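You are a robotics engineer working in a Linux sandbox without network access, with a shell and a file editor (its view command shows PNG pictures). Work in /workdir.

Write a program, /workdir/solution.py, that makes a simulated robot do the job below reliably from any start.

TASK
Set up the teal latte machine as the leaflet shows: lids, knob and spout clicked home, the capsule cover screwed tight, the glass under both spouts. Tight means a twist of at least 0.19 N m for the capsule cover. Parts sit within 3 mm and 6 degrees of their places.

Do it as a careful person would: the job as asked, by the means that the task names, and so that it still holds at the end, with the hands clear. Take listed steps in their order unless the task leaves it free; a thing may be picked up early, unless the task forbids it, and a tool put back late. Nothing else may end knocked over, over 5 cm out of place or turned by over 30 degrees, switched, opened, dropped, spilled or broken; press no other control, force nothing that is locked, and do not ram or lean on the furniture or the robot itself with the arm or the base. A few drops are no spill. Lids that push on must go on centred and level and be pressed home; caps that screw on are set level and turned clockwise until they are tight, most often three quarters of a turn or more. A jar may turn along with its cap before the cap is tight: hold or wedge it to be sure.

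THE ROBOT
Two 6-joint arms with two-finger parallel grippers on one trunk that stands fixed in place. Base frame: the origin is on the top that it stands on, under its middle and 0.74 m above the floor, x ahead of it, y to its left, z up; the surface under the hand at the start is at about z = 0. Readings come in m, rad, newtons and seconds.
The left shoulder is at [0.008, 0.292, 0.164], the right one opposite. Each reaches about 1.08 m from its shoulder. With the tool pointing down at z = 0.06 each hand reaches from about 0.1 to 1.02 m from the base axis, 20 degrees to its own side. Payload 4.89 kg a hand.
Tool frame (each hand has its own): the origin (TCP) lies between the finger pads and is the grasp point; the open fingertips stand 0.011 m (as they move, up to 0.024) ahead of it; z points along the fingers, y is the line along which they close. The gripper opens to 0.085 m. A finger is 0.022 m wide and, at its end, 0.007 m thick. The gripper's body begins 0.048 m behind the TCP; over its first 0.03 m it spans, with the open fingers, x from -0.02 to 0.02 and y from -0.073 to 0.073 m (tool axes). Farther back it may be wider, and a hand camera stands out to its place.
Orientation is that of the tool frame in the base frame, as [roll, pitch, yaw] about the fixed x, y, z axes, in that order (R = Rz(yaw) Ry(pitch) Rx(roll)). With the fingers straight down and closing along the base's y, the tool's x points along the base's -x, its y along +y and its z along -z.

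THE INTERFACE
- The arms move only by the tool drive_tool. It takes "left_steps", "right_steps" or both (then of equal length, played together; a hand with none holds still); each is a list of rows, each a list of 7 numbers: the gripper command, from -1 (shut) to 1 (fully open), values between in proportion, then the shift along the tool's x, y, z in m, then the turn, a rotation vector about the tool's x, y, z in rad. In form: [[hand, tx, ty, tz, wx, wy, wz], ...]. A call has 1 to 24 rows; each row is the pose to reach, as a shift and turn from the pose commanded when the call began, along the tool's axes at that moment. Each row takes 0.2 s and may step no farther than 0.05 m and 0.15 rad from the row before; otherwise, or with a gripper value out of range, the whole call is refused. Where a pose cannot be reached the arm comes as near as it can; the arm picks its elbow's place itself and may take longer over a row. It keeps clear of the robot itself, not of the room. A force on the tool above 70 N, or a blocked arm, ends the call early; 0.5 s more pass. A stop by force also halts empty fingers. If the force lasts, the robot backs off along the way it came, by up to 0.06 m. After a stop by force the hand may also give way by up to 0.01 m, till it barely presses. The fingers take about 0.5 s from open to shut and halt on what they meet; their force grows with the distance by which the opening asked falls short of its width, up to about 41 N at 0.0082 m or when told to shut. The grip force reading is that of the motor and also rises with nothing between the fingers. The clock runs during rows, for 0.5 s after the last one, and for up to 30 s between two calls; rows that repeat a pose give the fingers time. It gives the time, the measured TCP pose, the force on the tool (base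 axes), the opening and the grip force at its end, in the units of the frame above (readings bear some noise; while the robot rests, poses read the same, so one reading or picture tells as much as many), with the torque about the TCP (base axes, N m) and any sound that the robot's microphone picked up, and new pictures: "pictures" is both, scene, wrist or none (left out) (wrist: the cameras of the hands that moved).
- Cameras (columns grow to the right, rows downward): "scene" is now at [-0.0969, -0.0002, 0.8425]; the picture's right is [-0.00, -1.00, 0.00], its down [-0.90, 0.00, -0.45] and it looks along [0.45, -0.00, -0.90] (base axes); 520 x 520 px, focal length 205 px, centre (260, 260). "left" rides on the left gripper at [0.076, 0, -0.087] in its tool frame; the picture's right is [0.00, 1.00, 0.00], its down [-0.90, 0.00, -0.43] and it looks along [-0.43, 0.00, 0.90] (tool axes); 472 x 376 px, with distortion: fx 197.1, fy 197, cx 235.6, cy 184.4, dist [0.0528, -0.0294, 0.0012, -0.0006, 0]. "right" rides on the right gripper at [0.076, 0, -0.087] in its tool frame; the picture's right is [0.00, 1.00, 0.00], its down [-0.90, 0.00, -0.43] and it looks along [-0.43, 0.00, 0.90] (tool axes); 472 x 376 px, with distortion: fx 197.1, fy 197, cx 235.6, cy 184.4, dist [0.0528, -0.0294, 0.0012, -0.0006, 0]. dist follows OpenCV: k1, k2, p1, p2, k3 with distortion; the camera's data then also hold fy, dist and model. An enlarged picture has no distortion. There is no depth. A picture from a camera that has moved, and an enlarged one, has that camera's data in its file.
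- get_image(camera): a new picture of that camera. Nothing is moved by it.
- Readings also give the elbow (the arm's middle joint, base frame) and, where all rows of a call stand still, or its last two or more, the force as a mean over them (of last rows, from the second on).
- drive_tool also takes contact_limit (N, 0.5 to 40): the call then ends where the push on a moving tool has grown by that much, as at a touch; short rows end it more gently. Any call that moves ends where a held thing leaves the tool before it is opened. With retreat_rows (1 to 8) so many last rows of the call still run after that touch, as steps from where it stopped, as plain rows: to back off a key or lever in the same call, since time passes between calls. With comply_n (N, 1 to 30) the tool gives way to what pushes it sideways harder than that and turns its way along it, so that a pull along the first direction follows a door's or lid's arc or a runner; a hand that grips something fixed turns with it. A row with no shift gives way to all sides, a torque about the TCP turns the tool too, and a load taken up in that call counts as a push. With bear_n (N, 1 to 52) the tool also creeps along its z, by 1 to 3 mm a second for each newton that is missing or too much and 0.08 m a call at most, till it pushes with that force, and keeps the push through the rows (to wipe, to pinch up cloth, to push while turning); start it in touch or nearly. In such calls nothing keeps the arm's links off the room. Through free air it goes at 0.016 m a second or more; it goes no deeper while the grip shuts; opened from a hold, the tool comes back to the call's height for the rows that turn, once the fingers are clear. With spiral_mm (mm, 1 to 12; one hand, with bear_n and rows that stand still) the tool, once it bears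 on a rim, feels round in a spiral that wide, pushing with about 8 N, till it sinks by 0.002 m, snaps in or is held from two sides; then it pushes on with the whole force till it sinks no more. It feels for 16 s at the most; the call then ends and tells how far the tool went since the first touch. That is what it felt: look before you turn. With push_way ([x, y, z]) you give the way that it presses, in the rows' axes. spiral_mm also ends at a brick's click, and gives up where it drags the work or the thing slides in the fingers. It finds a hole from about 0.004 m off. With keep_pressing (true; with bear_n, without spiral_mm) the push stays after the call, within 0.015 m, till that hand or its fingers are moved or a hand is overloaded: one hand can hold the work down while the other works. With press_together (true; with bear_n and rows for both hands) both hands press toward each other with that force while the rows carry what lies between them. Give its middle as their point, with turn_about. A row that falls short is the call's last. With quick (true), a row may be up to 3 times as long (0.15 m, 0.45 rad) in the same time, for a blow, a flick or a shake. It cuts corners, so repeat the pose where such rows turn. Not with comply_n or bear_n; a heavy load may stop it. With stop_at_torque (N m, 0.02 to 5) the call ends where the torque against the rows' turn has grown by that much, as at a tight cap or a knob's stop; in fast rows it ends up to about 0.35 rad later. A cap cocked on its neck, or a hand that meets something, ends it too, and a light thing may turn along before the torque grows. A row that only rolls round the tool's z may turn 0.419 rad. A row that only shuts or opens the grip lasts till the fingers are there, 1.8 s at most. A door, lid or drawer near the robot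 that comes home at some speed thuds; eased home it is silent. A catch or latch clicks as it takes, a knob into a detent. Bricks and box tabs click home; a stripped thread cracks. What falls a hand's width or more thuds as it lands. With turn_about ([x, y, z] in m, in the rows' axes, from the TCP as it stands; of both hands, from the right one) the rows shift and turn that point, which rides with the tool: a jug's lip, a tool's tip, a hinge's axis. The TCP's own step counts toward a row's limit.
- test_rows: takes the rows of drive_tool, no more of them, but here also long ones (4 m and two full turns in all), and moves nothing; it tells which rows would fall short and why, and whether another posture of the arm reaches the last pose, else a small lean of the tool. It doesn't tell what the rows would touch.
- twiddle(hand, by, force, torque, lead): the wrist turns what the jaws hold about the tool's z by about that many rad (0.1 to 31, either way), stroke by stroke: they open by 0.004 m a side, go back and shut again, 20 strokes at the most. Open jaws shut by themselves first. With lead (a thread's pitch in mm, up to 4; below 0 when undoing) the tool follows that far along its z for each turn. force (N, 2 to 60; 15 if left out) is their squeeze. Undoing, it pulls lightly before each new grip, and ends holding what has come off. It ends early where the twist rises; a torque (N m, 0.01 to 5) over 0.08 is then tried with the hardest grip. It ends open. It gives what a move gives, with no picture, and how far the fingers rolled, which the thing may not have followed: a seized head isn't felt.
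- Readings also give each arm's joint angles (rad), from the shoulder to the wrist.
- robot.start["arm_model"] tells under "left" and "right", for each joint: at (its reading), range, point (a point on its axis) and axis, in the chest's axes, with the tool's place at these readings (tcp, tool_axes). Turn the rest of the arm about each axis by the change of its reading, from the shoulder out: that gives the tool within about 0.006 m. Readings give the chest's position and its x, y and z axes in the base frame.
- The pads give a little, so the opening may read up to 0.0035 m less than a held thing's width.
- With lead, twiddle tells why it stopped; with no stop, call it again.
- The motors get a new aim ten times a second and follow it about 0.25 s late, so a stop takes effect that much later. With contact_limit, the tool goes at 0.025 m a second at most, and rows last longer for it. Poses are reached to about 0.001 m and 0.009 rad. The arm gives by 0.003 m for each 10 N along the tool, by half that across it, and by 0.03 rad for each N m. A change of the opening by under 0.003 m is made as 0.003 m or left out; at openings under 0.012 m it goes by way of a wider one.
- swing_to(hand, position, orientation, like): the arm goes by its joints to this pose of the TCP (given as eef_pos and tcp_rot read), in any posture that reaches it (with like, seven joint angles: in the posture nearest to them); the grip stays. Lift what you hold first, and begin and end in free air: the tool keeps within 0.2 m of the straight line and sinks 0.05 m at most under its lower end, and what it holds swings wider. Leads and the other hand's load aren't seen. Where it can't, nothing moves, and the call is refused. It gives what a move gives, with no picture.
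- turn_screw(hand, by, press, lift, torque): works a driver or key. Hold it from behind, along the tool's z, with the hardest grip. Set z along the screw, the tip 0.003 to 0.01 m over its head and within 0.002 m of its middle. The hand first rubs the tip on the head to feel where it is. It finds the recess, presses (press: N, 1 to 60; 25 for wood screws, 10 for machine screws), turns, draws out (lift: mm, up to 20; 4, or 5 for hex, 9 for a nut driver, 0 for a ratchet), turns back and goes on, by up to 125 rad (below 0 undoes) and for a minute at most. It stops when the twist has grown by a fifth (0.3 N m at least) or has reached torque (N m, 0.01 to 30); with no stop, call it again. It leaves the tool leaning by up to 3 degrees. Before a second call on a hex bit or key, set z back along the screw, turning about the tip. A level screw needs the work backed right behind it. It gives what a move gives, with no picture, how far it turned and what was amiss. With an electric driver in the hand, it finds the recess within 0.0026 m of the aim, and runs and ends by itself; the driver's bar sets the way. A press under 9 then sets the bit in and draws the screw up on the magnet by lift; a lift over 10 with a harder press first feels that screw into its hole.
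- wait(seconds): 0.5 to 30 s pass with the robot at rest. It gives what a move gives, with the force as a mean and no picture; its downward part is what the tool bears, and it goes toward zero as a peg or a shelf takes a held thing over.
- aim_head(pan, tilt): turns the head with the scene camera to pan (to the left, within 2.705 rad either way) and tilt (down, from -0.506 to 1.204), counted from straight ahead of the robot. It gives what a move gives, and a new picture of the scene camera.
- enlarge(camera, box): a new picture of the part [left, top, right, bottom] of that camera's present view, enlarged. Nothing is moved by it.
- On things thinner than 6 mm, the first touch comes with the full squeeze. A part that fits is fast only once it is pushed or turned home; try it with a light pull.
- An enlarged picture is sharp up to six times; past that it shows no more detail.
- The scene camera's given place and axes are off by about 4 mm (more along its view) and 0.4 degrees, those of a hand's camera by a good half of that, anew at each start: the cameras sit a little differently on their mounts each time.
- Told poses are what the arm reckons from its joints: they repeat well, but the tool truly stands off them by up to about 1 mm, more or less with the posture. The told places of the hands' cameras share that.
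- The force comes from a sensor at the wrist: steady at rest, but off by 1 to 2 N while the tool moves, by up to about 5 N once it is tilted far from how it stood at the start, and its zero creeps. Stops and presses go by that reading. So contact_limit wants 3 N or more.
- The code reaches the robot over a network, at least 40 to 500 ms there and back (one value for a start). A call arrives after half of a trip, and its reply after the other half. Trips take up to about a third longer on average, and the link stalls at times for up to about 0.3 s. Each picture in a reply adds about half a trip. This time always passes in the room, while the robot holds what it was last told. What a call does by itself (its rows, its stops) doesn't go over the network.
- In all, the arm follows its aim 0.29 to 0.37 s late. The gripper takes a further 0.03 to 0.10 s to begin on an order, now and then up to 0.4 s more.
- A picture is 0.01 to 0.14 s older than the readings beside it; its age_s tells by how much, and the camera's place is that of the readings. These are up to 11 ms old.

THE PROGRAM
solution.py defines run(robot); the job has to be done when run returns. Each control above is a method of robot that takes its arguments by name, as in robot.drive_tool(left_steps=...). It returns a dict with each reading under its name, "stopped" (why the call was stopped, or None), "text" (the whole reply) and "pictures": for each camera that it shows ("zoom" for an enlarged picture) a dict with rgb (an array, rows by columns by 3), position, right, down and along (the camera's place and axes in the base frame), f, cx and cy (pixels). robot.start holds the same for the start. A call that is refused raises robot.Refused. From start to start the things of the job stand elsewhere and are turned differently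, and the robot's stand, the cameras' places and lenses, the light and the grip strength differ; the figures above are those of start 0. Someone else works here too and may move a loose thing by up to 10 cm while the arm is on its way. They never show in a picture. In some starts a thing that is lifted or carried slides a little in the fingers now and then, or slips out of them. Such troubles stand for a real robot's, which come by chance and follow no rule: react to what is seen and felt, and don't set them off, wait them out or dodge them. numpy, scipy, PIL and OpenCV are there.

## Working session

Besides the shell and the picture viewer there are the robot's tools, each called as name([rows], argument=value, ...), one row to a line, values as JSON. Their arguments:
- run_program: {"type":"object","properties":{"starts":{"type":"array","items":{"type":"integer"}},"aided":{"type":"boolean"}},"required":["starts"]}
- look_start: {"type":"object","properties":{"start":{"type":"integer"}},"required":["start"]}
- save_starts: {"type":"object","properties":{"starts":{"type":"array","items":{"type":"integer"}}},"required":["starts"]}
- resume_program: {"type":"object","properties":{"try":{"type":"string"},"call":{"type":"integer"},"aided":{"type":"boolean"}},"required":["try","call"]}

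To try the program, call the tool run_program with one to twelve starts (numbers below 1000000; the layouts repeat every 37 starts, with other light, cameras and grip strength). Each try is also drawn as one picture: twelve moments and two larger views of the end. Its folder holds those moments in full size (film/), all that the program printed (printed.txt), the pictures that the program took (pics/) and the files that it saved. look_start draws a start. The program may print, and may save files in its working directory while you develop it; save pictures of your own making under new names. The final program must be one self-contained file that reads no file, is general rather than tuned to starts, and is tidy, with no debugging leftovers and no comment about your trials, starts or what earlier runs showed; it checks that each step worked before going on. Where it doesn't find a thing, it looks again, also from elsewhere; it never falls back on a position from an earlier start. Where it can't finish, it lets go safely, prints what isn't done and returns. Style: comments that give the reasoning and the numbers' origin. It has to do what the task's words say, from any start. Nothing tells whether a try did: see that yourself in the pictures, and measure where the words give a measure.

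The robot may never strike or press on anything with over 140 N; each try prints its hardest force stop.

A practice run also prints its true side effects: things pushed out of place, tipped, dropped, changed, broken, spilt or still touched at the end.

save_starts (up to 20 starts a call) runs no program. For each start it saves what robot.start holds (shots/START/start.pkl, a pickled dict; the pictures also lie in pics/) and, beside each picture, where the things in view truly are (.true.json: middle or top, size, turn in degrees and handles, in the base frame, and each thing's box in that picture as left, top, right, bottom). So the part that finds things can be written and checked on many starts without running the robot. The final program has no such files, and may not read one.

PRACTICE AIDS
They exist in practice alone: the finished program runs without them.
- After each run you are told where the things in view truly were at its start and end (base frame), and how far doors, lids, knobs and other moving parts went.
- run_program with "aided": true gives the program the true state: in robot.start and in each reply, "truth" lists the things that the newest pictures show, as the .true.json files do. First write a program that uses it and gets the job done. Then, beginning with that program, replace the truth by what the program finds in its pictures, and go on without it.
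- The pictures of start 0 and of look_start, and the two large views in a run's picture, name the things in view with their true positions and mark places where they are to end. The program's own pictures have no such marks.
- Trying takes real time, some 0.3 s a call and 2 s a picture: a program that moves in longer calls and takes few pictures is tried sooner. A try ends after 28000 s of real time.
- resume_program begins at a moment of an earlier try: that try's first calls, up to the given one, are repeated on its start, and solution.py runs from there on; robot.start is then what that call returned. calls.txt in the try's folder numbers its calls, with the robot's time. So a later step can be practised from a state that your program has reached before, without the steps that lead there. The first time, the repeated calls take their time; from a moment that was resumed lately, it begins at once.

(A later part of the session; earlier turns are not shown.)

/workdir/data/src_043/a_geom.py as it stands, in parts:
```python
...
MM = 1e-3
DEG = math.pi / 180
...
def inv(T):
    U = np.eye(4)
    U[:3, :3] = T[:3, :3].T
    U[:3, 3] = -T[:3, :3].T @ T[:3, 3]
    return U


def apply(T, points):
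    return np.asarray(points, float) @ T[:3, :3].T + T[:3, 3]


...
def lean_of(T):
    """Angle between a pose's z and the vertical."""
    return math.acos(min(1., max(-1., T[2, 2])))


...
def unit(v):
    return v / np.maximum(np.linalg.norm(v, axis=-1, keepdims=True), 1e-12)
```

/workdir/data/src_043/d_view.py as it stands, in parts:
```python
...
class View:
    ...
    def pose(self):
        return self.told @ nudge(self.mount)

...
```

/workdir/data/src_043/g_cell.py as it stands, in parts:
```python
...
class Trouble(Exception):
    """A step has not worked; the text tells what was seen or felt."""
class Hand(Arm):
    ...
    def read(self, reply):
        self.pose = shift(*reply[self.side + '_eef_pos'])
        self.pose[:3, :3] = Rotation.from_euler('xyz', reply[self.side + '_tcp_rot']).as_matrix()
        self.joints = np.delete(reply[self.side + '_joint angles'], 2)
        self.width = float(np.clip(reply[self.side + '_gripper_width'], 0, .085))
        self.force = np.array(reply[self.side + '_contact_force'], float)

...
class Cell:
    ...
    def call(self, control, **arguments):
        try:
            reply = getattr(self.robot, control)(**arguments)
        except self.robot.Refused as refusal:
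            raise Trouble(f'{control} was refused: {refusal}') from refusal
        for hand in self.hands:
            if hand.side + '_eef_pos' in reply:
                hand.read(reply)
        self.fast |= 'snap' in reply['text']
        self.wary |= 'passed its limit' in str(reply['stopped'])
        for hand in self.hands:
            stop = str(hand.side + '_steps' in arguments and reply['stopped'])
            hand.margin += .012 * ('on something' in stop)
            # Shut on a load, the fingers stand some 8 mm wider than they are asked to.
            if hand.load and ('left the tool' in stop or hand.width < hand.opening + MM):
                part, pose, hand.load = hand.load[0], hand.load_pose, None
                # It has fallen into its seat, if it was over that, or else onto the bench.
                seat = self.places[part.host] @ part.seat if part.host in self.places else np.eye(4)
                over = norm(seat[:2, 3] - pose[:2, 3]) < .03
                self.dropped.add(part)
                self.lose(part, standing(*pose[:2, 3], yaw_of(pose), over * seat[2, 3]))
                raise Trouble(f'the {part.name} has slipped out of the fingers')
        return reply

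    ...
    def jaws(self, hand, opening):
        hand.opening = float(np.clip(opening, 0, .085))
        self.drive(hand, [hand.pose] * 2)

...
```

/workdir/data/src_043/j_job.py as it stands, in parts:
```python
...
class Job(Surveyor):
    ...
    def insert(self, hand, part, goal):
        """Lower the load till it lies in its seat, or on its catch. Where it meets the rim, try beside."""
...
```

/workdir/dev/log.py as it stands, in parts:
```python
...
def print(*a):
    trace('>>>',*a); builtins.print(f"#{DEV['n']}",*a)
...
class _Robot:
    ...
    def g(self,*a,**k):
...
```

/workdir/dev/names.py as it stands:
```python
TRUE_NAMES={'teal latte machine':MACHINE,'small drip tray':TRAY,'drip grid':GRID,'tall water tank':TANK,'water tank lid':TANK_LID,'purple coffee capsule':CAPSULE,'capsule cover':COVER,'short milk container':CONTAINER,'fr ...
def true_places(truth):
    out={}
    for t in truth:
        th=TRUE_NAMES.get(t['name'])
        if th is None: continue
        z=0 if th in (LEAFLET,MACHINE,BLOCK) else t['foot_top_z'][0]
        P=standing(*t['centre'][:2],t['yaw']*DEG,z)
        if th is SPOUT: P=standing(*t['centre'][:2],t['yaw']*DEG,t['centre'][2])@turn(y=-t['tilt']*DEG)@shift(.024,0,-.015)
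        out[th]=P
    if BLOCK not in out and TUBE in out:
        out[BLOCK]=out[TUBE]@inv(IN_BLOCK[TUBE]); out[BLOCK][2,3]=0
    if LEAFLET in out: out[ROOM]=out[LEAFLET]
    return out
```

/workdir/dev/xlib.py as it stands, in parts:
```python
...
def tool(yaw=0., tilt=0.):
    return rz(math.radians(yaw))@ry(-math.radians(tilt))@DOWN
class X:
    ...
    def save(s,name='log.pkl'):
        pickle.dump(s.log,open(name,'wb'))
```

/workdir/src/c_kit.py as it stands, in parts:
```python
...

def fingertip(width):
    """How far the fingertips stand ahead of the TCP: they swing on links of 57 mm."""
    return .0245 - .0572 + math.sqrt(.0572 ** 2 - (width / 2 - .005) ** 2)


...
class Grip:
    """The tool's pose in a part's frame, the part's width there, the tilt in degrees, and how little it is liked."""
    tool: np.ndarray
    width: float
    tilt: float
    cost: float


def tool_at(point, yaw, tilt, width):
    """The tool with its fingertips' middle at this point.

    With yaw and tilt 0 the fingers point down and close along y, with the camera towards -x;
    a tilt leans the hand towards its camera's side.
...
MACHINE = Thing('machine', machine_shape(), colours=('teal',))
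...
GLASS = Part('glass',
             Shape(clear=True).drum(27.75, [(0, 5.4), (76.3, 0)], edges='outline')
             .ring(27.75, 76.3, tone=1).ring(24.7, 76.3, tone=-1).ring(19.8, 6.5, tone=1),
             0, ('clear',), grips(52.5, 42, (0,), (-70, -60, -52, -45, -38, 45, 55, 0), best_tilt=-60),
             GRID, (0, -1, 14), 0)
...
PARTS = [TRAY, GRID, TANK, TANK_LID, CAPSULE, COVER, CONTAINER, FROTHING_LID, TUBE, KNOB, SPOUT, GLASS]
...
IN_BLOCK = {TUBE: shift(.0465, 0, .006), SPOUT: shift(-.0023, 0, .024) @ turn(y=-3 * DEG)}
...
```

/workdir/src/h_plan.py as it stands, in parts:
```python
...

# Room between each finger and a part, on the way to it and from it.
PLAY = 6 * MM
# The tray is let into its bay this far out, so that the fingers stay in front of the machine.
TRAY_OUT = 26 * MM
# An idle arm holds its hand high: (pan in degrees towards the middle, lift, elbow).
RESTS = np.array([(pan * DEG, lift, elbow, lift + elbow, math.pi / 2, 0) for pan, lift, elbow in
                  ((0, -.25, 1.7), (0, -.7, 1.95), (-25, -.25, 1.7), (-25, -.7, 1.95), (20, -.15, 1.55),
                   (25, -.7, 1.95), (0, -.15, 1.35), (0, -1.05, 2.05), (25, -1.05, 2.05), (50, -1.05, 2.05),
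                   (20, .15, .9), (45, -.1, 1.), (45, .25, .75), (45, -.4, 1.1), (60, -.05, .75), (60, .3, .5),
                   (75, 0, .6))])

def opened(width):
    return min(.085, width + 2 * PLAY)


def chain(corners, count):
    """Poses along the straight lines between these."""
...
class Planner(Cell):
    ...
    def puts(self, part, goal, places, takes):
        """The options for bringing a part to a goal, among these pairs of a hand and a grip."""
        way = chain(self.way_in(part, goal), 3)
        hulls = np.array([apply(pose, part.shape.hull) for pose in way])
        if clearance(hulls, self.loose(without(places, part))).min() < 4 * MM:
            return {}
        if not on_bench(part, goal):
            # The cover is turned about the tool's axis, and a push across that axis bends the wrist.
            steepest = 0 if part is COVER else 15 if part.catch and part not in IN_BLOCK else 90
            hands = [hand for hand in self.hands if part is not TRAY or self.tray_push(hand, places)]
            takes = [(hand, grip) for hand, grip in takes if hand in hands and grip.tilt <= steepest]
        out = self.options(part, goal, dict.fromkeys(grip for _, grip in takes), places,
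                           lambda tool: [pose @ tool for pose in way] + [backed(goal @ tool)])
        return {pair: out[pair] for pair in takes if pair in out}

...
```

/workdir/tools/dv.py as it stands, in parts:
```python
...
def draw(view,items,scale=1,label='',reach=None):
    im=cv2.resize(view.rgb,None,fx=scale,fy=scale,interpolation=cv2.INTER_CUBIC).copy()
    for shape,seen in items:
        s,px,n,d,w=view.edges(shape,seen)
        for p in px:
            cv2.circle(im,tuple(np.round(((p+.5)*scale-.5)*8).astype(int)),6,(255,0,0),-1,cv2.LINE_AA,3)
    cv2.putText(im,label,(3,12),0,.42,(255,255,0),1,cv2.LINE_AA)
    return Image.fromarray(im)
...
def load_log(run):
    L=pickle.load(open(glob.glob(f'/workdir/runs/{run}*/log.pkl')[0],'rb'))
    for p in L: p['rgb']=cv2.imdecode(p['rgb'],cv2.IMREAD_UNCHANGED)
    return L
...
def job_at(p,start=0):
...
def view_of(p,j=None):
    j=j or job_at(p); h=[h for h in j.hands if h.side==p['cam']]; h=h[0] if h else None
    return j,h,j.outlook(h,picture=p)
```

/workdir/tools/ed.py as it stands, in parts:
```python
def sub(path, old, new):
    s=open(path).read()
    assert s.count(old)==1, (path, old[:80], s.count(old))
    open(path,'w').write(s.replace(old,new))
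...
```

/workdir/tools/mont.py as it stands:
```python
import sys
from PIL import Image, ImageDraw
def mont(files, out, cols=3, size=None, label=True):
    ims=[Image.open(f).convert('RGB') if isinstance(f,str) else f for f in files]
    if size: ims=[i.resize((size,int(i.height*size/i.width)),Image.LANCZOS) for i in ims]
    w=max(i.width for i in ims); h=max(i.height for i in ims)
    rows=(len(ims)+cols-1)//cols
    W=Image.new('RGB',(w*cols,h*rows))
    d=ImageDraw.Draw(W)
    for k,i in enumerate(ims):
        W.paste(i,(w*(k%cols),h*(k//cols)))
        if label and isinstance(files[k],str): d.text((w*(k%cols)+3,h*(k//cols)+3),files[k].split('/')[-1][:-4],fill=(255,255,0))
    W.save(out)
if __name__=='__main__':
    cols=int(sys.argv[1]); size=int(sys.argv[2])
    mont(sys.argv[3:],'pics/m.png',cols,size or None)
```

View /workdir/runs/046_start33/film.png

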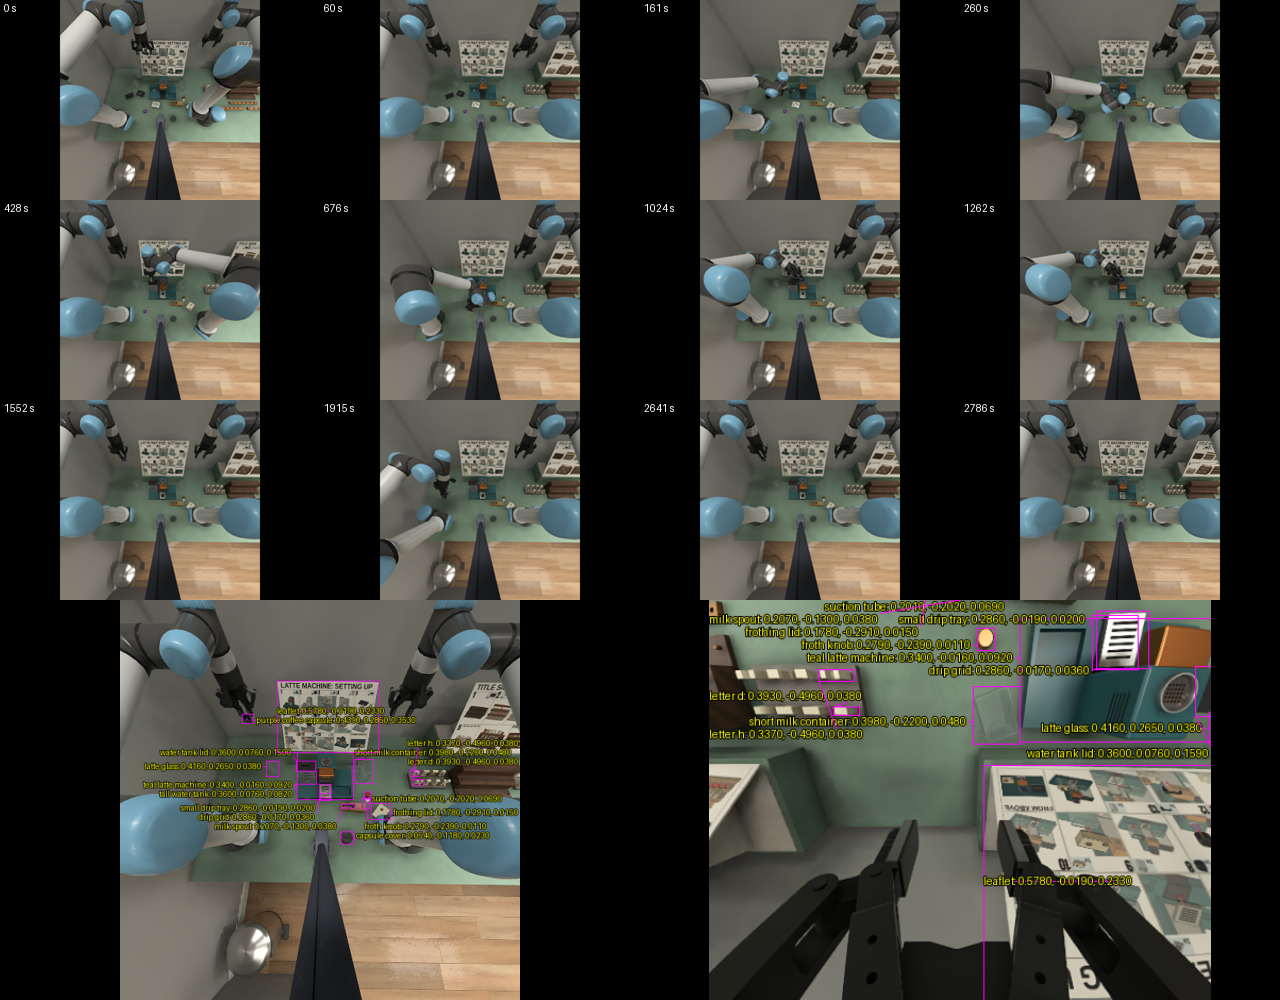

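```bash
cd /workdir && grep -v "review \|^        " runs/046_start33/trace.txt | awk '{print substr($0,1,230)}' | sed -n '/take water tank/,$p' | head -130
```

```text
#147 t=300 == take water tank [left cost 13.2 tilt 20 w 2]
    #150 measure water tank met 0.71 moved [-1.15 -0.39 -0.1 ] [-0.03  0.03 -0.39] vs truth [-0.26 -0.   -0.1 ] 0.1
    #153 measure water tank met 0.57 moved [ 0.57 -0.03 -0.45] [-0.03  0.1  -0.05] vs truth [ 0.26 -0.06 -0.45] 0.0
    #160 measure_load water tank met 0.74 moved [ 0.45  0.6  -0.37] [-0.12  0.46 -0.02] vs truth [ 0.21  0.01 -0.21] -0.6
    #169 search 1 rests, 1 views, 1.1 s
#169 t=332 == hand_on water tank [left cost 13.2 tilt 20 w 2] 
#169 t=332 == put water tank [left cost 12.4 tilt 20 w 2]
    #173 measure_load water tank met 0.70 moved [0.37 0.06 0.3 ] [ 0.02 -0.13 -0.02] vs truth [-0.03  1.51  0.31] -0.4
    #174 whole met 0.66 x [-0.63  0.33 -0.23  0.05 -0.05 -0.09]
    #174 whole met 0.66 x [-0.63  0.33 -0.23  0.05 -0.05 -0.09]
    #174 whole met 0.66 x [-0.63  0.34 -0.23  0.04 -0.05 -0.09]
    #174 whole met 0.66 x [-0.63  0.33 -0.23  0.05 -0.05 -0.09]
    #176 t=363 drive_tool left p=[384.8  84.3 159.2] F=[-0.3 -1.1  0.1] M=[ 0.1  -0.07  0.02] w=2.9 ff=40.4 stopped in row 18 (left hand): TOUCH
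    water tank: load - goal [ 1.19  0.62 -0.19] F=[-0.3 -1.1  0.1]
#178 t=367 == finish left water tank 
    #179 check water tank met 0.75 moved [ 1.13  2.   -0.03] [ 0.05 -0.27 -0.32] vs truth [0.26 2.37 0.64] 0.1
    #188 search 1 rests, 1 views, 1.0 s
#188 t=367 == take tank lid [right cost 4.7 tilt 0 w 12]
    #193 measure tank lid met 0.92 moved [-2.3  -1.26  0.37] [-0.02 -0.02  0.1 ] vs truth [-0.08  0.22  0.39] -0.0
    #196 measure tank lid met 0.90 moved [0.33 0.35 0.37] [ 0.01 -0.02 -0.45] vs truth [0.25 0.57 0.39] -0.4
    #200 measure_load tank lid met 0.87 moved [-0.38 -0.7   0.91] [-0.04 -0.18  0.14] vs truth [-0.03  0.17  1.33] -0.3
    #204 search 1 rests, 1 views, 1.1 s
#204 t=404 == hand_on tank lid [right cost 4.7 tilt 0 w 12] 
#204 t=404 == put tank lid [right cost 3.0 tilt 0 w 12]
    #207 measure_load tank lid met 0.91 moved [ 0.02 -0.38 -4.54] [-0.23 -1.29 -0.05] vs truth [-0.01  0.04  1.19] -0.5
    #208 whole met 0.81 x [ 0.57  0.14 -0.31 -0.02  0.05 -0.12]
    #208 whole met 0.81 x [ 0.57  0.14 -0.31 -0.02  0.05 -0.12]
    #208 whole met 0.81 x [ 0.57  0.14 -0.31 -0.02  0.05 -0.12]
    #208 whole met 0.81 x [ 0.57  0.14 -0.31 -0.02  0.05 -0.12]
    #211 t=432 drive_tool right p=[359.8  76.7 190.5] F=[0.7 0.2 1.2] M=[-0.03  0.1  -0.02] w=12.1 ff=38.1 stopped in row 9 (right hand): TOUCH
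    tank lid: load - goal [-0.03 -0.3   1.92] F=[0.7 0.2 1.2]
    #212 t=434 drive_tool right p=[360.2  77.2 190.1] F=[ 0.2 -0.4  6.4] M=[ 0.12  0.07 -0.02] w=12.1 ff=37.3 
    #213 t=436 drive_tool right p=[360.5  77.2 189.9] F=[-0.5 -0.2 10.6] M=[ 0.12  0.13 -0.02] w=12.1 ff=38.3 
    #214 t=438 drive_tool right p=[360.4  77.4 189.8] F=[-0.2 -0.8 17.5] M=[0.04 0.16 0.  ] w=12.1 ff=38.5 
    #215 t=440 drive_tool right p=[360.2  77.2 188.6] F=[-2.2 -2.  22.5] M=[-0.04  0.13 -0.03] w=12.1 ff=37.7 heard: snap
    #216 t=442 drive_tool right p=[360.5  77.7 188.8] F=[ 0.  -0.1  2.1] M=[ 0.19  0.03 -0.03] w=12.1 ff=37.9 
#218 t=446 == finish right tank lid 
    #219 check tank lid met 0.95 moved [0.23 0.49 0.03] [ 0.56 -0.56 -0.1 ] vs truth [-0.41 -0.34  0.73] 0.4
#227 t=446 == go_and_see right drip grid  
    #229 whole met 0.68 x [ 0.6  -0.07  0.3   0.03  0.01  0.08]
    #229 whole met 0.68 x [ 0.6  -0.07  0.3   0.03  0.01  0.08]
    #229 whole met 0.68 x [ 0.6  -0.07  0.31  0.03  0.01  0.08]
    #229 whole met 0.68 x [ 0.6  -0.07  0.3   0.03  0.01  0.08]
#229 t=455 == take capsule [left cost 4.6 tilt -15 w 26]
    #233 measure capsule met 0.79 moved [-0.99  0.4   0.12] [-0.    0.    0.03] vs truth [-0.1   0.96  0.14] -0.0
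    #236 measure capsule met 0.78 moved [ 0.08 -0.01  0.01] [-0.    0.    0.02] vs truth [-0.02  0.95  0.02] -0.0
    #239 measure_load capsule met 0.82 moved [ 0.15  0.31 -0.11] [-0.   -0.01 -0.01] vs truth [-0.13  0.65  0.11] -0.0
    #246 search 1 rests, 1 views, 1.1 s
#246 t=478 == hand_on capsule [left cost 4.6 tilt -15 w 26] 
#246 t=478 == put capsule [left cost 3.7 tilt -15 w 26]
#247 t=478 == lose capsule 
    #247 t=488 drive_tool left p=[253.4  51.  234.3] F=[-0.4  0.4 -1.3] M=[-0.02 -0.04  0.02] w=23.2 ff=0.0 heard: thud | stopped in row 12 (left hand): the held thing left the tool; the commanded pose is now the measured one
>>> Trouble: the capsule has slipped out of the fingers.
#247 t=488 == back_off
    #254 search 1 rests, 1 views, 0.7 s
#256 t=497 == tiles
    #262 search 4 rests, 7 views, 2.0 s
#262 t=497 == go_and_see left capsule    
#264 t=505 == go_and_see left capsule    
#266 t=510 == go_and_see left capsule    
    #269 rummage capsule 3 views at [293.65  79.19  28.08] -> 0.60 lean 167 off [1.   0.29 0.72] true tilt 169 12 s
#269 t=518 == detour capsule
#269 t=518 == righting capsule
#269 t=518 == take capsule [left cost 9.6 tilt 45 w 37 BENCH]
    #273 measure capsule met 0.97 moved [-1.22 -0.42  1.91] [-0.46  1.99 -6.73] vs truth [-3.22 -0.37 32.28] 0.0
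    #276 measure capsule met 0.97 moved [ 0.26 -0.09  0.  ] [-0.1  -0.03 -0.05] vs truth [-2.97 -0.45 32.28] 0.0
    #283 measure_load capsule met 0.97 moved [-0.06 -0.46  0.04] [-0.01 -0.02  0.03] vs truth [-3.26 -0.26 31.58] 0.0
    #290 search 1 rests, 1 views, 1.1 s
#290 t=559 == hand_on capsule [left cost 9.6 tilt 45 w 37 BENCH] 
#290 t=559 == set_down left 
    #293 measure_load capsule met 0.90 moved [ 0.06 -0.03  0.06] [0.01 0.   0.  ] vs truth [11.27 11.41 27.35] -0.0
    #295 t=582 drive_tool left p=[170.1 150.1  37.8] F=[-1.5 -0.3 -1.1] M=[-0.1  -0.1   0.08] w=36.4 ff=17.0 stopped in row 6 (left hand): TOUCH
>>> TRUTH MOVED purple coffee capsule [0.157, 0.137, 0.015] -> [0.153, 0.141, 0.014] tilt 107
#297 t=586 == lose capsule 
    #303 search 1 rests, 1 views, 1.1 s
#303 t=586 == go_and_see left capsule  
    #305 identify capsule -> 0.69 capsule [160.49 152.03  17.79] lean 108 vs truth [ 8.49 11.03 31.79] -0.0
#305 t=595 == detour capsule
#305 t=595 == righting capsule
#305 t=595 == take capsule [right cost 3.8 tilt -45 w 37 BENCH]
    #310 measure capsule met 0.89 moved [-0.05 -0.6  -2.33] [-1.1   1.7  -4.67] vs truth [ 8.44 10.43 29.46] -0.0
    #313 measure capsule met 0.78 moved [-0.7   0.54  0.11] [-0.04 -0.15  0.04] vs truth [ 7.74 10.97 29.57] 0.0
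    #320 measure_load capsule met 0.84 moved [-0.15 -1.2  -0.17] [-0.27  0.65 -0.32] vs truth [ 7.62 10.5  29.78] 0.0
#323 t=635 == hand_on capsule [right cost 3.8 tilt -45 w 37 BENCH] 
#324 t=640 == set_down right 
    #326 measure_load capsule met 0.80 moved [ 0.11 -0.01  0.02] [ 0.05  0.05 -0.01] vs truth [ 0.84 12.66 29.1 ] -0.0
    #328 t=649 drive_tool right p=[159.4 155.   33.3] F=[ 0.5  2.  -0.5] M=[-0.28  0.09 -0.08] w=36.4 ff=17.0 stopped in row 10 (right hand): TOUCH
>>> TRUTH MOVED purple coffee capsule [0.159, 0.139, 0.015] -> [0.163, 0.139, 0.015] tilt 107
#330 t=654 == lose capsule 
    #331 identify capsule -> 0.75 capsule [163.52 151.22  16.16] lean 107 vs truth [ 0.52 12.22 28.16] 0.0
#331 t=654 == take capsule [left cost 6.9 tilt 60 w 26]
    #336 measure capsule met 0.82 moved [ 0.95  1.07 -2.86] [-0.43  1.27 -2.7 ] vs truth [ 1.47 13.29 25.3 ] -0.0
    #338 t=676 drive_tool left p=[166.  120.7  26.6] F=[1.1 1.6 0.9] M=[-0.1   0.11  0.14] w=38.9 ff=0.0 stopped in row 7 (left hand): TOUCH
    #339 measure capsule met 0.81 moved [-0.93 -0.33 -0.02] [ 0.11  0.05 -0.02] vs truth [ 0.54 12.96 25.27] 0.0
    #344 measure_load capsule met 0.82 moved [ 0.31  1.05 -1.64] [ 0.58 -1.81 -0.66] vs truth [ 0.5  14.03 23.75] 0.0
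    #350 search 1 rests, 1 views, 1.1 s
#350 t=684 == hand_on capsule [left cost 6.9 tilt 60 w 26] 
#350 t=684 == put capsule [left cost 5.5 tilt 60 w 26]
    #353 measure_load capsule met 0.79 moved [-0.07 -0.02 -0.05] [-0.1  -0.03 -0.02] vs truth [-2.61 -5.87  0.02] -0.0
    #354 whole met 0.46 x [-2.28  1.16 -0.34 -0.1  -0.09  0.19]
    #354 whole met 0.46 x [-2.28  1.16 -0.34 -0.1  -0.09  0.19]
    #354 whole met 0.46 x [-2.28  1.15 -0.35 -0.1  -0.09  0.2 ]
    #354 whole met 0.46 x [-2.28  1.15 -0.35 -0.1  -0.09  0.19]
    #360 t=715 drive_tool left p=[378.8   5.5 210.1] F=[-2.1 -0.8 -2.2] M=[-0.42  0.1   0.21] w=25.9 ff=16.3 stopped in row 6 (left hand): TOUCH
    #361 measure_load capsule met 0.76 moved [-0.09 -0.02  0.04] [-0.05  0.01 -0.01] vs truth [-3.22 -5.75 -0.21] -0.0
    #364 t=721 drive_tool left p=[378.8   5.7 210.1] F=[-1.4 -0.4 -1.9] M=[-0.37  0.09  0.17] w=25.9 ff=16.2 stopped in row 5 (left hand): TOUCH
    #365 measure_load capsule met 0.77 moved [-0.06 -0.04 -0.01] [-0.01  0.03 -0.  ] vs truth [-3.32 -5.56 -0.22] 0.0
    #372 t=732 drive_tool left p=[380.    5.7 210.3] F=[-1.5  0.1 -1.7] M=[-0.38  0.05  0.19] w=25.9 ff=15.9 stopped in row 6 (left hand): TOUCH
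    #373 measure_load capsule met 0.78 moved [-0.06 -0.02 -0.01] [-0.02  0.   -0.01] vs truth [-3.21 -5.48 -0.09] 0.0
    #379 t=742 drive_tool left p=[377.3   4.9 210. ] F=[-1.5  0.4 -1.5] M=[-0.34  0.02  0.19] w=25.9 ff=17.5 stopped in row 6 (left hand): TOUCH
    #380 measure_load capsule met 0.78 moved [ 0.01 -0.05 -0.01] [-0.03 -0.02 -0.01] vs truth [-2.67 -5.33 -0.51] -0.0
    #387 t=754 drive_tool left p=[378.2   7.1 210.2] F=[-1.6 -0.3 -1.6] M=[-0.31  0.05  0.18] w=25.9 ff=17.7 stopped in row 5 (left hand): TOUCH
    #388 measure_load capsule met 0.75 moved [ 0.01 -0.06 -0.08] [0.02 0.02 0.01] vs truth [-2.79 -5.38 -0.21] -0.0
    #392 t=761 drive_tool left p=[379.3   6.1 210.1] F=[-1.2  0.  -2. ] M=[-0.41  0.1   0.16] w=25.9 ff=17.3 stopped in row 6 (left hand): TOUCH
    #393 measure_load capsule met 0.76 moved [ 0.01 -0.04  0.02] [-0.04 -0.01 -0.  ] vs truth [-3.1  -5.36 -0.16] -0.0
    #397 t=768 drive_tool left p=[377.4   5.9 210.1] F=[-1.7  0.1 -1.8] M=[-0.36  0.05  0.22] w=25.9 ff=17.0 stopped in row 6 (left hand): TOUCH
    #398 measure_load capsule met 0.76 moved [-0.03 -0.05 -0.02] [0.01 0.05 0.01] vs truth [-2.59 -5.75 -0.26] 0.0
    #405 t=780 drive_tool left p=[379.2   4.2 210.3] F=[-1.6 -0.6 -1.7] M=[-0.27  0.03  0.17] w=25.9 ff=16.9 stopped in row 6 (left hand): TOUCH
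    #406 measure_load capsule met 0.72 moved [ 0.01 -0.02 -0.04] [-0.01 -0.02 -0.  ] vs truth [-2.98 -5.17 -0.24] -0.0
    #413 t=792 drive_tool left p=[379.7   7.  210.3] F=[-1.9  0.3 -1.9] M=[-0.43  0.05  0.27] w=25.9 ff=16.6 stopped in row 6 (left hand): TOUCH
    #414 measure_load capsule met 0.74 moved [ 0.   -0.   -0.04] [ 0.01 -0.01 -0.  ] vs truth [-3.32 -5.49 -0.26] 0.0
    #421 t=803 drive_tool left p=[378.    3.8 210.1] F=[-1.4 -0.9 -2. ] M=[-0.32  0.08  0.11] w=25.9 ff=17.4 stopped in row 6 (left hand): TOUCH
    #422 measure_load capsule met 0.80 moved [-0.88  0.33  0.16] [-0.12  0.99 -0.38] vs truth [-4.17 -5.36 -0.19] 0.0
    #429 t=815 drive_tool left p=[378.6   7.6 210.5] F=[-0.5  0.1 -2. ] M=[-0.37  0.13  0.07] w=25.9 ff=16.7 stopped in row 6 (left hand): TOUCH
    #430 measure_load capsule met 0.77 moved [-0.01 -0.   -0.1 ] [ 0.01 -0.02 -0.  ] vs truth [-3.93 -5.47 -0.26] -0.0
    #437 t=826 drive_tool left p=[380.2   6.5 210.5] F=[-0.6 -0.9 -1.5] M=[-0.29  0.12  0.04] w=25.9 ff=16.4 stopped in row 5 (left hand): TOUCH
    #438 measure_load capsule met 0.81 moved [ 0.04 -0.01 -0.02] [-0.01 -0.05 -0.  ] vs truth [-3.2  -5.5  -0.38] -0.0
    #443 t=835 drive_tool left p=[378.    4.6 210.4] F=[-0.8 -0.7 -2. ] M=[-0.31  0.11  0.08] w=25.6 ff=16.7 stopped in row 6 (left hand): TOUCH
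    #444 measure_load capsule met 0.79 moved [-0.02  0.   -0.1 ] [ 0.06 -0.    0.01] vs truth [-3.33 -4.6  -0.46] 0.0
    #451 t=847 drive_tool left p=[379.1   4.5 210.6] F=[-1.3 -0.7 -1.9] M=[-0.34  0.08  0.13] w=25.6 ff=16.3 stopped in row 5 (left hand): TOUCH
```

```bash
cd /workdir && grep -v "review \|^        " runs/046_start33/trace.txt | awk '{print substr($0,1,230)}' | sed -n '/#451 t=847/,/#905/p' | awk 'NR%1==0' | grep -v "measure_load capsule met 0.[78]" | awk 'NR<4 || !/TOUCH/ || NR%8==0' | head -60; cat > dev/t105.py <<'E'
exec(open('/workdir/tools/dv.py').read())
L=load_log('046_start33')
ims=[]
for p in L:
    if p['n'] in (339,344,353,354,361,665,666):
        j,h,v=view_of(p,job_at(p,33))
        items=[]
        if h and h.load: items.append((h.load[0].shape,inv(v.pose)@h.load_pose))
        if p['n']==354: items.append((MACHINE.shape,inv(v.pose)@j.places[MACHINE]))
        ims.append(draw(v,items,1,f"{p['n']} {p['stage']}"))
        t=p['truth'].get('purple coffee capsule'); print(p['n'],t['centre'],t['tilt'],t.get('foot_top_z'),'purple coffee capsule' in p['seen'], h and h.load and (apply(h.load_pose,(0,0,.013))*1e3, lean_of(h.load_pose)/DEG), h and h.pose[:3,2])
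W=Image.new('RGB',(472*3,376*((len(ims)+2)//3)))
for k,im in enumerate(ims): W.paste(im.resize((472,376)),(472*(k%3),376*(k//3)))
W.save('pics/m.png')
E
python3 dev/t105.py
```

```text
    #451 t=847 drive_tool left p=[379.1   4.5 210.6] F=[-1.3 -0.7 -1.9] M=[-0.34  0.08  0.13] w=25.6 ff=16.3 stopped in row 5 (left hand): TOUCH
    #459 t=858 drive_tool left p=[377.4   5.8 210.6] F=[-1.  -0.6 -1.9] M=[-0.32  0.12  0.08] w=25.6 ff=17.4 stopped in row 6 (left hand): TOUCH
    #467 t=870 drive_tool left p=[381.    4.9 210.6] F=[-2.  -0.1 -1.5] M=[-0.35  0.01  0.25] w=25.6 ff=17.9 stopped in row 6 (left hand): TOUCH
    #503 t=922 drive_tool left p=[380.6   7.5 210.5] F=[-1.8  0.3 -1.1] M=[-0.35  0.03  0.2 ] w=25.6 ff=16.8 stopped in row 5 (left hand): TOUCH
    #564 t=1011 drive_tool left p=[376.6   4.9 210.5] F=[-0.9 -0.8 -1. ] M=[-0.24  0.06  0.09] w=25.6 ff=16.6 stopped in row 6 (left hand): TOUCH
    #615 measure_load capsule met 0.62 moved [-2.45 -5.42  1.43] [ 0.53 -0.6  -0.07] vs truth [-4.57 -6.4   1.4 ] 0.0
    capsule: load - goal [-2.12  1.04 10.88] F=[-2.3 -0.7 -2.8]
>>> Trouble: the capsule does not go into its seat.
#653 t=1145 == back_off
    #661 search 1 rests, 1 views, 0.8 s
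#661 t=1149 == hand_on capsule [left cost 6.9 tilt 60 w 26] 
#661 t=1149 == put capsule [left cost 7.5 tilt 60 w 26]
    #664 whole met 0.50 x [-2.26  0.89 -0.23 -0.1  -0.08  0.2 ]
    #664 whole met 0.50 x [-2.26  0.89 -0.23 -0.1  -0.08  0.2 ]
    #664 whole met 0.50 x [-2.26  0.89 -0.23 -0.1  -0.08  0.2 ]
    #664 whole met 0.50 x [-2.26  0.89 -0.23 -0.1  -0.08  0.2 ]
    #670 t=1171 drive_tool left p=[377.5   3.1 210.6] F=[-1.  -2.2 -1.1] M=[-0.14  0.04 -0.01] w=24.8 ff=17.7 stopped in row 7 (left hand): TOUCH
    #734 t=1268 drive_tool left p=[379.3   4.7 210.4] F=[-1.3 -0.8 -0.9] M=[-0.24  0.01  0.13] w=24.8 ff=16.3 stopped in row 7 (left hand): TOUCH
    #789 t=1352 drive_tool left p=[378.7   6.2 210.9] F=[-0.9 -1.1 -0.6] M=[-0.22  0.01  0.07] w=24.5 ff=16.9 stopped in row 6 (left hand): TOUCH
    #851 t=1444 drive_tool left p=[378.3   6.8 210.8] F=[-1.1 -0.5 -0.5] M=[-0.2   0.01  0.09] w=23.9 ff=17.6 stopped in row 6 (left hand): TOUCH
#893 t=1503 == lose capsule 
    #893 t=1505 drive_tool left p=[380.5  11.5 213.6] F=[-1.2 -0.3 -2.2] M=[-0.33  0.08  0.12] w=23.6 ff=3.5 stopped in row 2 (left hand): the held thing left the tool; the commanded pose is now the measured one
>>> Trouble: the capsule has slipped out of the fingers.
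#893 t=1505 == back_off
    #901 search 1 rests, 1 views, 0.9 s
#901 t=1509 == go_and_see right capsule  
#902 t=1520 == go_and_see left capsule  
    #904 identify capsule -> 0.44 capsule [370.04 -14.6  175.24] lean 3 vs truth [   5.04 -112.6  -222.76] 0.0
#904 t=1525 == go_and_see right capsule  
    #907 identify capsule -> 0.40 capsule [361.16 -12.57 175.41] lean 3 vs truth [ -79.84 -297.57 -149.59] 0.0
#907 t=1533 == go_and_see right capsule    
#909 t=1538 == go_and_see right capsule    
#911 t=1542 == go_and_see right capsule    
    #911 rummage capsule 2 views at [361.16 -12.57 175.41] -> 0.25 lean 0 off [ -32.86 -243.57 -301.85] true tilt 62 6 s
#913 t=1552 == tiles
    #919 search 4 rests, 7 views, 1.2 s
#919 t=1552 == go_and_see left capsule    
#921 t=1559 == go_and_see left capsule    
#923 t=1564 == go_and_see left capsule    
    #926 rummage capsule 3 views at [293.65  79.19  28.08] -> 0.24 lean 118 off [  -7.92  -14.14 -205.57] true tilt 48 8 s
#926 t=1571 == go_and_see left capsule    
#928 t=1582 == go_and_see left capsule    
#930 t=1588 == go_and_see left capsule    
    #933 rummage capsule 3 views at [383.65  79.99  27.96] -> 0.18 lean 146 off [  56.83   31.41 -234.79] true tilt 60 8 s
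#933 t=1596 == go_and_see right capsule    
#936 t=1612 == go_and_see right capsule    
#938 t=1616 == go_and_see right capsule    
    #940 rummage capsule 3 views at [ 295.36 -110.81   28.08] -> 0.42 lean 94 off [-195.85 -379.88 -337.65] true tilt 61 9 s
#940 t=1621 == go_and_see right capsule    
#942 t=1634 == go_and_see right capsule    
#944 t=1638 == go_and_see right capsule    
    #946 rummage capsule 3 views at [ 385.35 -110.     27.96] -> 0.28 lean 122 off [   3.52 -355.93 -333.79] true tilt 61 10 s
#946 t=1644 == go_and_see right capsule    
#948 t=1657 == go_and_see right capsule    
#950 t=1661 == go_and_see right capsule    
    #952 rummage capsule 3 views at [294.5  -15.81  28.08] -> 0.22 lean 2 off [-144.76 -298.67 -311.84] true tilt 61 9 s
#952 t=1667 == go_and_see right patch  
    #954 search 4 rests, 1 views, 0.1 s
    #955 identify capsule -> 0.34 capsule [494.08 117.36  17.8 ] lean 106 vs truth [  55.08 -167.64 -309.2 ] -0.0
#955 t=1680 == go_and_see left capsule    
339 [0.163, 0.139, 0.015] 107 [-0.012, 0.041] True None [-0.09  0.72 -0.68]
344 [0.169, 0.14, 0.06] 107 [0.033, 0.086] True (array([168.47, 140.46,  54.95]), 105.32588595484108) [-0.09  0.72 -0.69]
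353 [0.367, -0.012, 0.231] 0 [0.218, 0.244] True (array([364.49, -17.92, 231.07]), 0.3059936648129663) [-0.44 -0.76 -0.48]
354 [0.367, -0.012, 0.231] 0 [0.218, 0.244] True (array([364.41, -17.92, 231.02]), 0.2037789189983467) [-0.44 -0.76 -0.48]
361 [0.37, -0.01, 0.196] 1 [0.183, 0.209] True (array([366.89, -15.71, 195.74]), 0.14628139537927998) [-0.43 -0.77 -0.48]
```

View /workdir/pics/m.png

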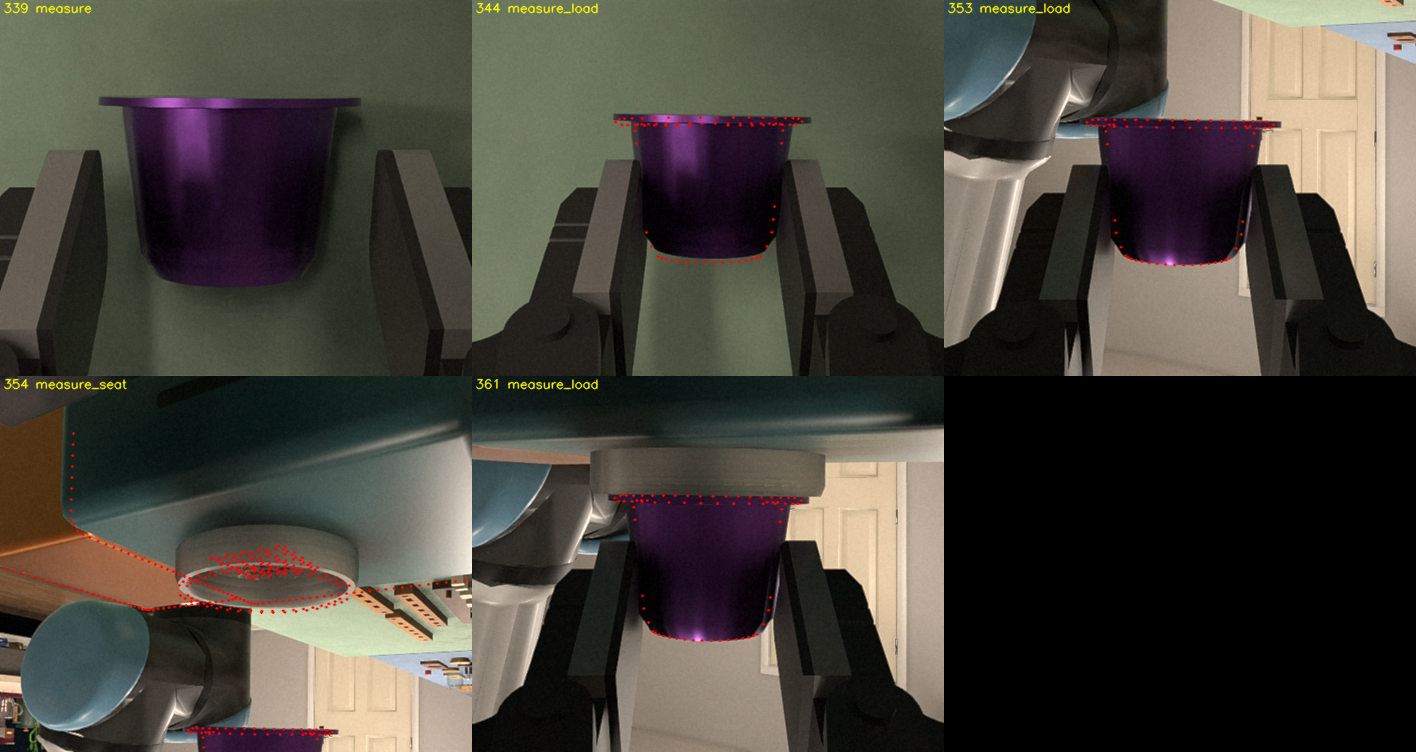

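```bash
cd /workdir && cat > dev/t106.py <<'E'
exec(open('/workdir/tools/dv.py').read())
L=load_log('046_start33')
last={}
for p in L:
    for n in ('small drip tray','drip grid','teal latte machine'):
        t=p['truth'].get(n)
        if t and t['centre']!=last.get(n): print(p['n'],p['stage'],n,t['centre'],t['tilt'],t['yaw']); last[n]=t['centre']
E
python3 dev/t106.py | tail -30; cat dev/t50.py; grep -n "IN_HAND\b\|^IN_HAND\|^LET_GO\|^BY_ITS" src/*.py | head; sed -n '/^def seek/,/^def /p' src/e_find.py
```

```text
1 get_bearings small drip tray [0.317, 0.217, 0.012] 0 -19.0
1 get_bearings drip grid [0.198, 0.05, 0.007] 0 -12.0
1 get_bearings teal latte machine [0.34, -0.016, 0.092] 0 -90.0
64 measure_load small drip tray [0.317, 0.217, 0.054] 0 -19.0
75 measure_load small drip tray [0.269, -0.02, 0.075] 0 -90.0
92 check small drip tray [0.295, -0.019, 0.02] 0 -90.0
108 measure_load drip grid [0.198, 0.051, 0.036] 1 -11.0
117 measure_load drip grid [0.274, -0.02, 0.074] 0 -90.0
125 measure_load drip grid [0.294, -0.019, 0.036] 4 -90.0
133 measure_load drip grid [0.295, -0.019, 0.04] 0 -90.0
142 check drip grid [0.294, -0.019, 0.033] 0 -90.0
607 measure_load small drip tray [0.292, -0.018, 0.02] 0 -90.0
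607 measure_load drip grid [0.292, -0.018, 0.033] 0 -90.0
711 measure_load small drip tray [0.291, -0.02, 0.02] 0 -90.0
711 measure_load drip grid [0.292, -0.02, 0.033] 0 -89.0
743 measure_load small drip tray [0.292, -0.019, 0.02] 0 -90.0
743 measure_load drip grid [0.293, -0.018, 0.033] 0 -90.0
755 measure_load small drip tray [0.286, -0.019, 0.02] 0 -89.0
755 measure_load drip grid [0.286, -0.017, 0.036] 7 -88.0
__name__='x'
exec(open('/workdir/dev/t2.py').read())
def drop(j,part,rest,r):
    a,b=j.places[part][:2,3],j.places[MACHINE][:2,3]
    for _ in range(1000):
        xy=a+(b-a)*r.uniform(0,1)+r.normal(0,.04,2)
        T=standing(*xy,r.uniform(0,6.28))@rest
        if clearance(apply(T,part.shape.hull),without(j.places,part,BENCH)).min()>.004 and xy[0]>.1: return T
names=sys.argv[2].split(','); N=int(sys.argv[1])
for part in PARTS:
  if not any(n in part.name for n in names): continue
  for k,(rest,_) in enumerate(part.falls):
    res=[]
    if round(lean_of(rest)/DEG) in (75,98) or (len(sys.argv)>3 and lean_of(rest)<2): continue
    for seed in range(N):
        r=np.random.default_rng(seed*100+k); i=(seed*5+k)%12
        j=Job(Fake(0)); j.places.update(true_places(layout(i).values()))
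        if part not in j.places: j.places[part]=standing(.3,.3,0)
        for q in PARTS[:PARTS.index(part)]: j.places[q]=j.places[q.host]@q.seat; j.seated.append(q)
        for h in j.hands: h.joints=j.rests(h)[0]
        j.places[part]=T0=drop(j,part,rest,r); j.dropped.add(part); t=time.time(); notes=[]
        gap=clearance(apply(T0,part.shape.hull),without(j.places,part,BENCH)).min()
        for _ in range(7):
            p=j.plan(part) or j.detour(part)
            if not p: notes.append('NONE'); break
            G=goal_of(j,p); j.other(p.hand).joints=p.rest; p.hand.joints=p.hand.solve(backed(G@p.tool))[0]; j.places[p.part]={75:standing(*G[:2,3],yaw_of(G)),98:standing(*G[:2,3],yaw_of(G)+r.uniform(0,6))@SPOUT.falls[r.integers(2)][0]}.get(round(lean_of(G)/DEG),G)
            if p.spot is None: notes.append('seat'); break
            notes.append(f'{lean_of(G)/DEG:.0f}' if p.part is part else p.part.name)
        else: notes.append('LOOP')
        res.append(f"{'>'.join(notes)}({gap*1e3:.0f}mm {time.time()-t:.0f}s)")
    print(f'{part.name:14s} fall {k} lean {lean_of(rest)/DEG:.0f}:',*res,flush=True)
src/e_find.py:23:LET_GO = np.array([[2, 2, 1.5, 1.5, 1.5, 2], [4, 4, 3, 4, 4, 4]]) * MM_DEG
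src/e_find.py:24:IN_HAND = np.array([[.4, .6, .5, .4, .3, .5], [4, .6, 5, .6, 5, .6]]) * MM_DEG
src/e_find.py:25:BY_ITS_HEAD = np.array([[.4, .6, .5, .4, .3, .5], [4, .6, 5, 2, 3, 4]]) * MM_DEG
src/j_job.py:40:        found, met = seek(view, part.shape, pose, BY_ITS_HEAD if part in IN_BLOCK else IN_HAND, pads)
```

```bash
cd /workdir && cat > /tmp/e.py <<'E'
import sys; sys.path.insert(0,'tools')
from ed import *
sub('src/h_plan.py','''            takes = [(hand, grip) for hand, grip in takes if hand in hands and grip.tilt <= steepest]
''','''            # Seen edge-on, a part and its seat don't show how far away they are. The glass has room to spare,
            # and what can't stand has to go in by the grip that it has.
            any_view = part is GLASS or part in IN_BLOCK
            takes = [(hand, grip) for hand, grip in takes
                     if hand in hands and grip.tilt <= steepest and (any_view or grip.seen_from_above)]
''')
sub('src/c_kit.py','''    tilt: float
    cost: float
''','''    tilt: float
    cost: float

    @property
    def seen_from_above(self):
        """Whether the hand's camera looks down on the upright part by over 17 degrees."""
        return self.tool[2, :3] @ unit(np.array([-.076, 0, .087 + fingertip(self.width)])) < -.3
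''')
sub('src/g_cell.py','''                raise Trouble(f'the {part.name} has slipped out of the fingers')
''','''                # It may still hang between the fingers, where no search would find it.
                self.jaws(hand, opened(hand.width))
                raise Trouble(f'the {part.name} has slipped out of the fingers')
''')
sub('src/h_plan.py','''# Room between each finger and a part, on the way to it and from it.
PLAY = 6 * MM
''','')
sub('src/h_plan.py','''def opened(width):
    return min(.085, width + 2 * PLAY)


''','')
sub('src/c_kit.py','''def fingertip(width):''','''# Room between each finger and a part, on the way to it and from it.
PLAY = 6 * MM


def opened(width):
    return min(.085, width + 2 * PLAY)


def fingertip(width):''')
E
python3 /tmp/e.py && python3 tools/build.py && head -16 src/c_kit.py && python3 - <<'E'
exec(open('/workdir/tools/dv.py').read())
for p in PARTS: print(p.name,[round(g.tilt) for g in p.grips if not g.seen_from_above],len(p.grips),[round(g.tilt) for g in p.fallen_grips if g.seen_from_above])
E
export OMP_NUM_THREADS=1; (timeout 560 python3 dev/t50.py 4 tray,grid,capsule,water > /tmp/a.txt &  timeout 560 python3 dev/t50.py 4 "lid,knob,container" > /tmp/b.txt; wait); cat /tmp/a.txt /tmp/b.txt
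```

```text
built 2642 lines


# ------------------------------------------------------------- the gripper
# Sizes in mm and tool axes, measured in pictures that one hand took of the other.

# Room between each finger and a part, on the way to it and from it.
PLAY = 6 * MM


def opened(width):
    return min(.085, width + 2 * PLAY)


def fingertip(width):
    """How far the fingertips stand ahead of the TCP: they swing on links of 57 mm."""
    return .0245 - .0572 + math.sqrt(.0572 ** 2 - (width / 2 - .005) ** 2)
drip tray [45, 45] 20 [60, 90, 45, 60, 90, 45]
drip grid [45] 20 []
water tank [45] 13 [45, 90]
tank lid [45, 45] 14 []
capsule [45, 45] 10 [60, 45, 75]
capsule cover [] 3 [60, 90, 45]
milk container [45, 45] 14 [45, 90, 45, 90]
frothing lid [45, 45, 45, 45] 28 [60, 90, 45, 60, 90, 45, 60, 90, 45, 60, 90, 45]
suction tube [45] 7 [60, 90, 90, 90, 90]
froth knob [45] 7 [60, 90, 45]
milk spout [45, 45] 14 [90, 90, 90, 90, 90, 90, 90, 90, 90, 90, 90, 90, 90, 90, 90, 90, 90, 90, 45]
glass [45, 55] 8 [45, 90]
drip tray      fall 0 lean 90: 0>seat(49mm 4s) 90>0>seat(6mm 12s) 90>0>seat(89mm 8s) 0>seat(42mm 2s)
drip tray      fall 1 lean 90: 0>seat(5mm 2s) 0>glass>seat(29mm 24s) capsule cover>water tank>90>0>seat(10mm 17s) 90>0>seat(67mm 8s)
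drip tray      fall 2 lean 180: 90>0>seat(29mm 9s) 90>90>0>seat(16mm 22s) 90>0>seat(61mm 13s) 90>90>0>0>seat(12mm 58s)
drip grid      fall 1 lean 180: 75>seat(8mm 40s) 75>seat(9mm 15s) 180>75>seat(71mm 18s) capsule cover>180>75>seat(13mm 10s)
water tank     fall 0 lean 90: NONE(29mm 0s) NONE(11mm 0s) NONE(9mm 0s) NONE(59mm 0s)
water tank     fall 1 lean 90: 90>seat(36mm 3s) 90>seat(20mm 3s) 0>seat(10mm 1s) 90>seat(58mm 2s)
water tank     fall 2 lean 180: 90>NONE(30mm 5s) 180>90>NONE(40mm 8s) 90>0>seat(31mm 4s) 90>NONE(46mm 5s)
capsule        fall 0 lean 106: 106>seat(41mm 2s) 106>seat(9mm 48s) 106>seat(79mm 4s) seat(31mm 3s)
capsule        fall 1 lean 180: 106>106>seat(48mm 9s) 106>seat(15mm 2s) 106>seat(53mm 5s) 106>106>seat(50mm 21s)
capsule cover  fall 0 lean 90: 90>0>seat(13mm 7s) 0>seat(45mm 6s) 90>0>seat(158mm 8s) 90>0>seat(49mm 7s)
capsule cover  fall 1 lean 90: 0>seat(107mm 8s) 90>0>seat(20mm 23s) 90>0>seat(13mm 5s) 90>0>seat(19mm 8s)
capsule cover  fall 2 lean 90: 0>seat(28mm 3s) 90>0>seat(53mm 10s) 0>seat(13mm 4s) 0>seat(18mm 4s)
capsule cover  fall 3 lean 90: 0>seat(78mm 3s) 90>0>seat(63mm 4s) 0>seat(36mm 7s) 90>0>seat(8mm 22s)
tank lid       fall 2 lean 147: 75>seat(76mm 2s) 75>seat(43mm 3s) 75>seat(27mm 4s) 75>seat(55mm 4s)
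milk container fall 0 lean 90: 90>0>seat(55mm 3s) 90>0>seat(15mm 8s) 90>seat(16mm 12s) 90>seat(9mm 5s)
milk container fall 1 lean 90: seat(46mm 0s) seat(10mm 1s) 90>seat(10mm 16s) seat(18mm 2s)
milk container fall 2 lean 180: 180>90>90>seat(9mm 31s) 90>90>seat(7mm 17s) 90>90>0>seat(21mm 5s) 90>90>0>seat(5mm 12s)
frothing lid   fall 0 lean 90: 0>seat(9mm 15s) 90>0>seat(31mm 4s) 0>seat(71mm 2s) 90>0>seat(14mm 5s)
frothing lid   fall 1 lean 90: 0>seat(18mm 4s) 0>seat(31mm 2s) 0>seat(63mm 4s) 90>0>seat(29mm 4s)
frothing lid   fall 2 lean 180: 90>0>seat(42mm 5s) 90>0>seat(24mm 5s) 90>0>seat(9mm 4s) 90>0>seat(14mm 3s)
frothing lid   fall 3 lean 90: 90>0>seat(39mm 10s) 90>0>seat(14mm 12s) 0>seat(20mm 4s) 90>0>seat(77mm 12s)
frothing lid   fall 4 lean 90: 0>seat(47mm 2s) 90>0>seat(29mm 6s) 90>0>seat(135mm 6s) 90>0>seat(80mm 5s)
froth knob     fall 0 lean 90: 90>0>seat(58mm 5s) 0>seat(49mm 2s) 0>seat(69mm 4s) 0>seat(33mm 2s)
froth knob     fall 1 lean 180: 90>90>0>seat(26mm 11s) 90>0>seat(17mm 4s) 90>0>seat(101mm 5s) 90>0>seat(23mm 8s)
```

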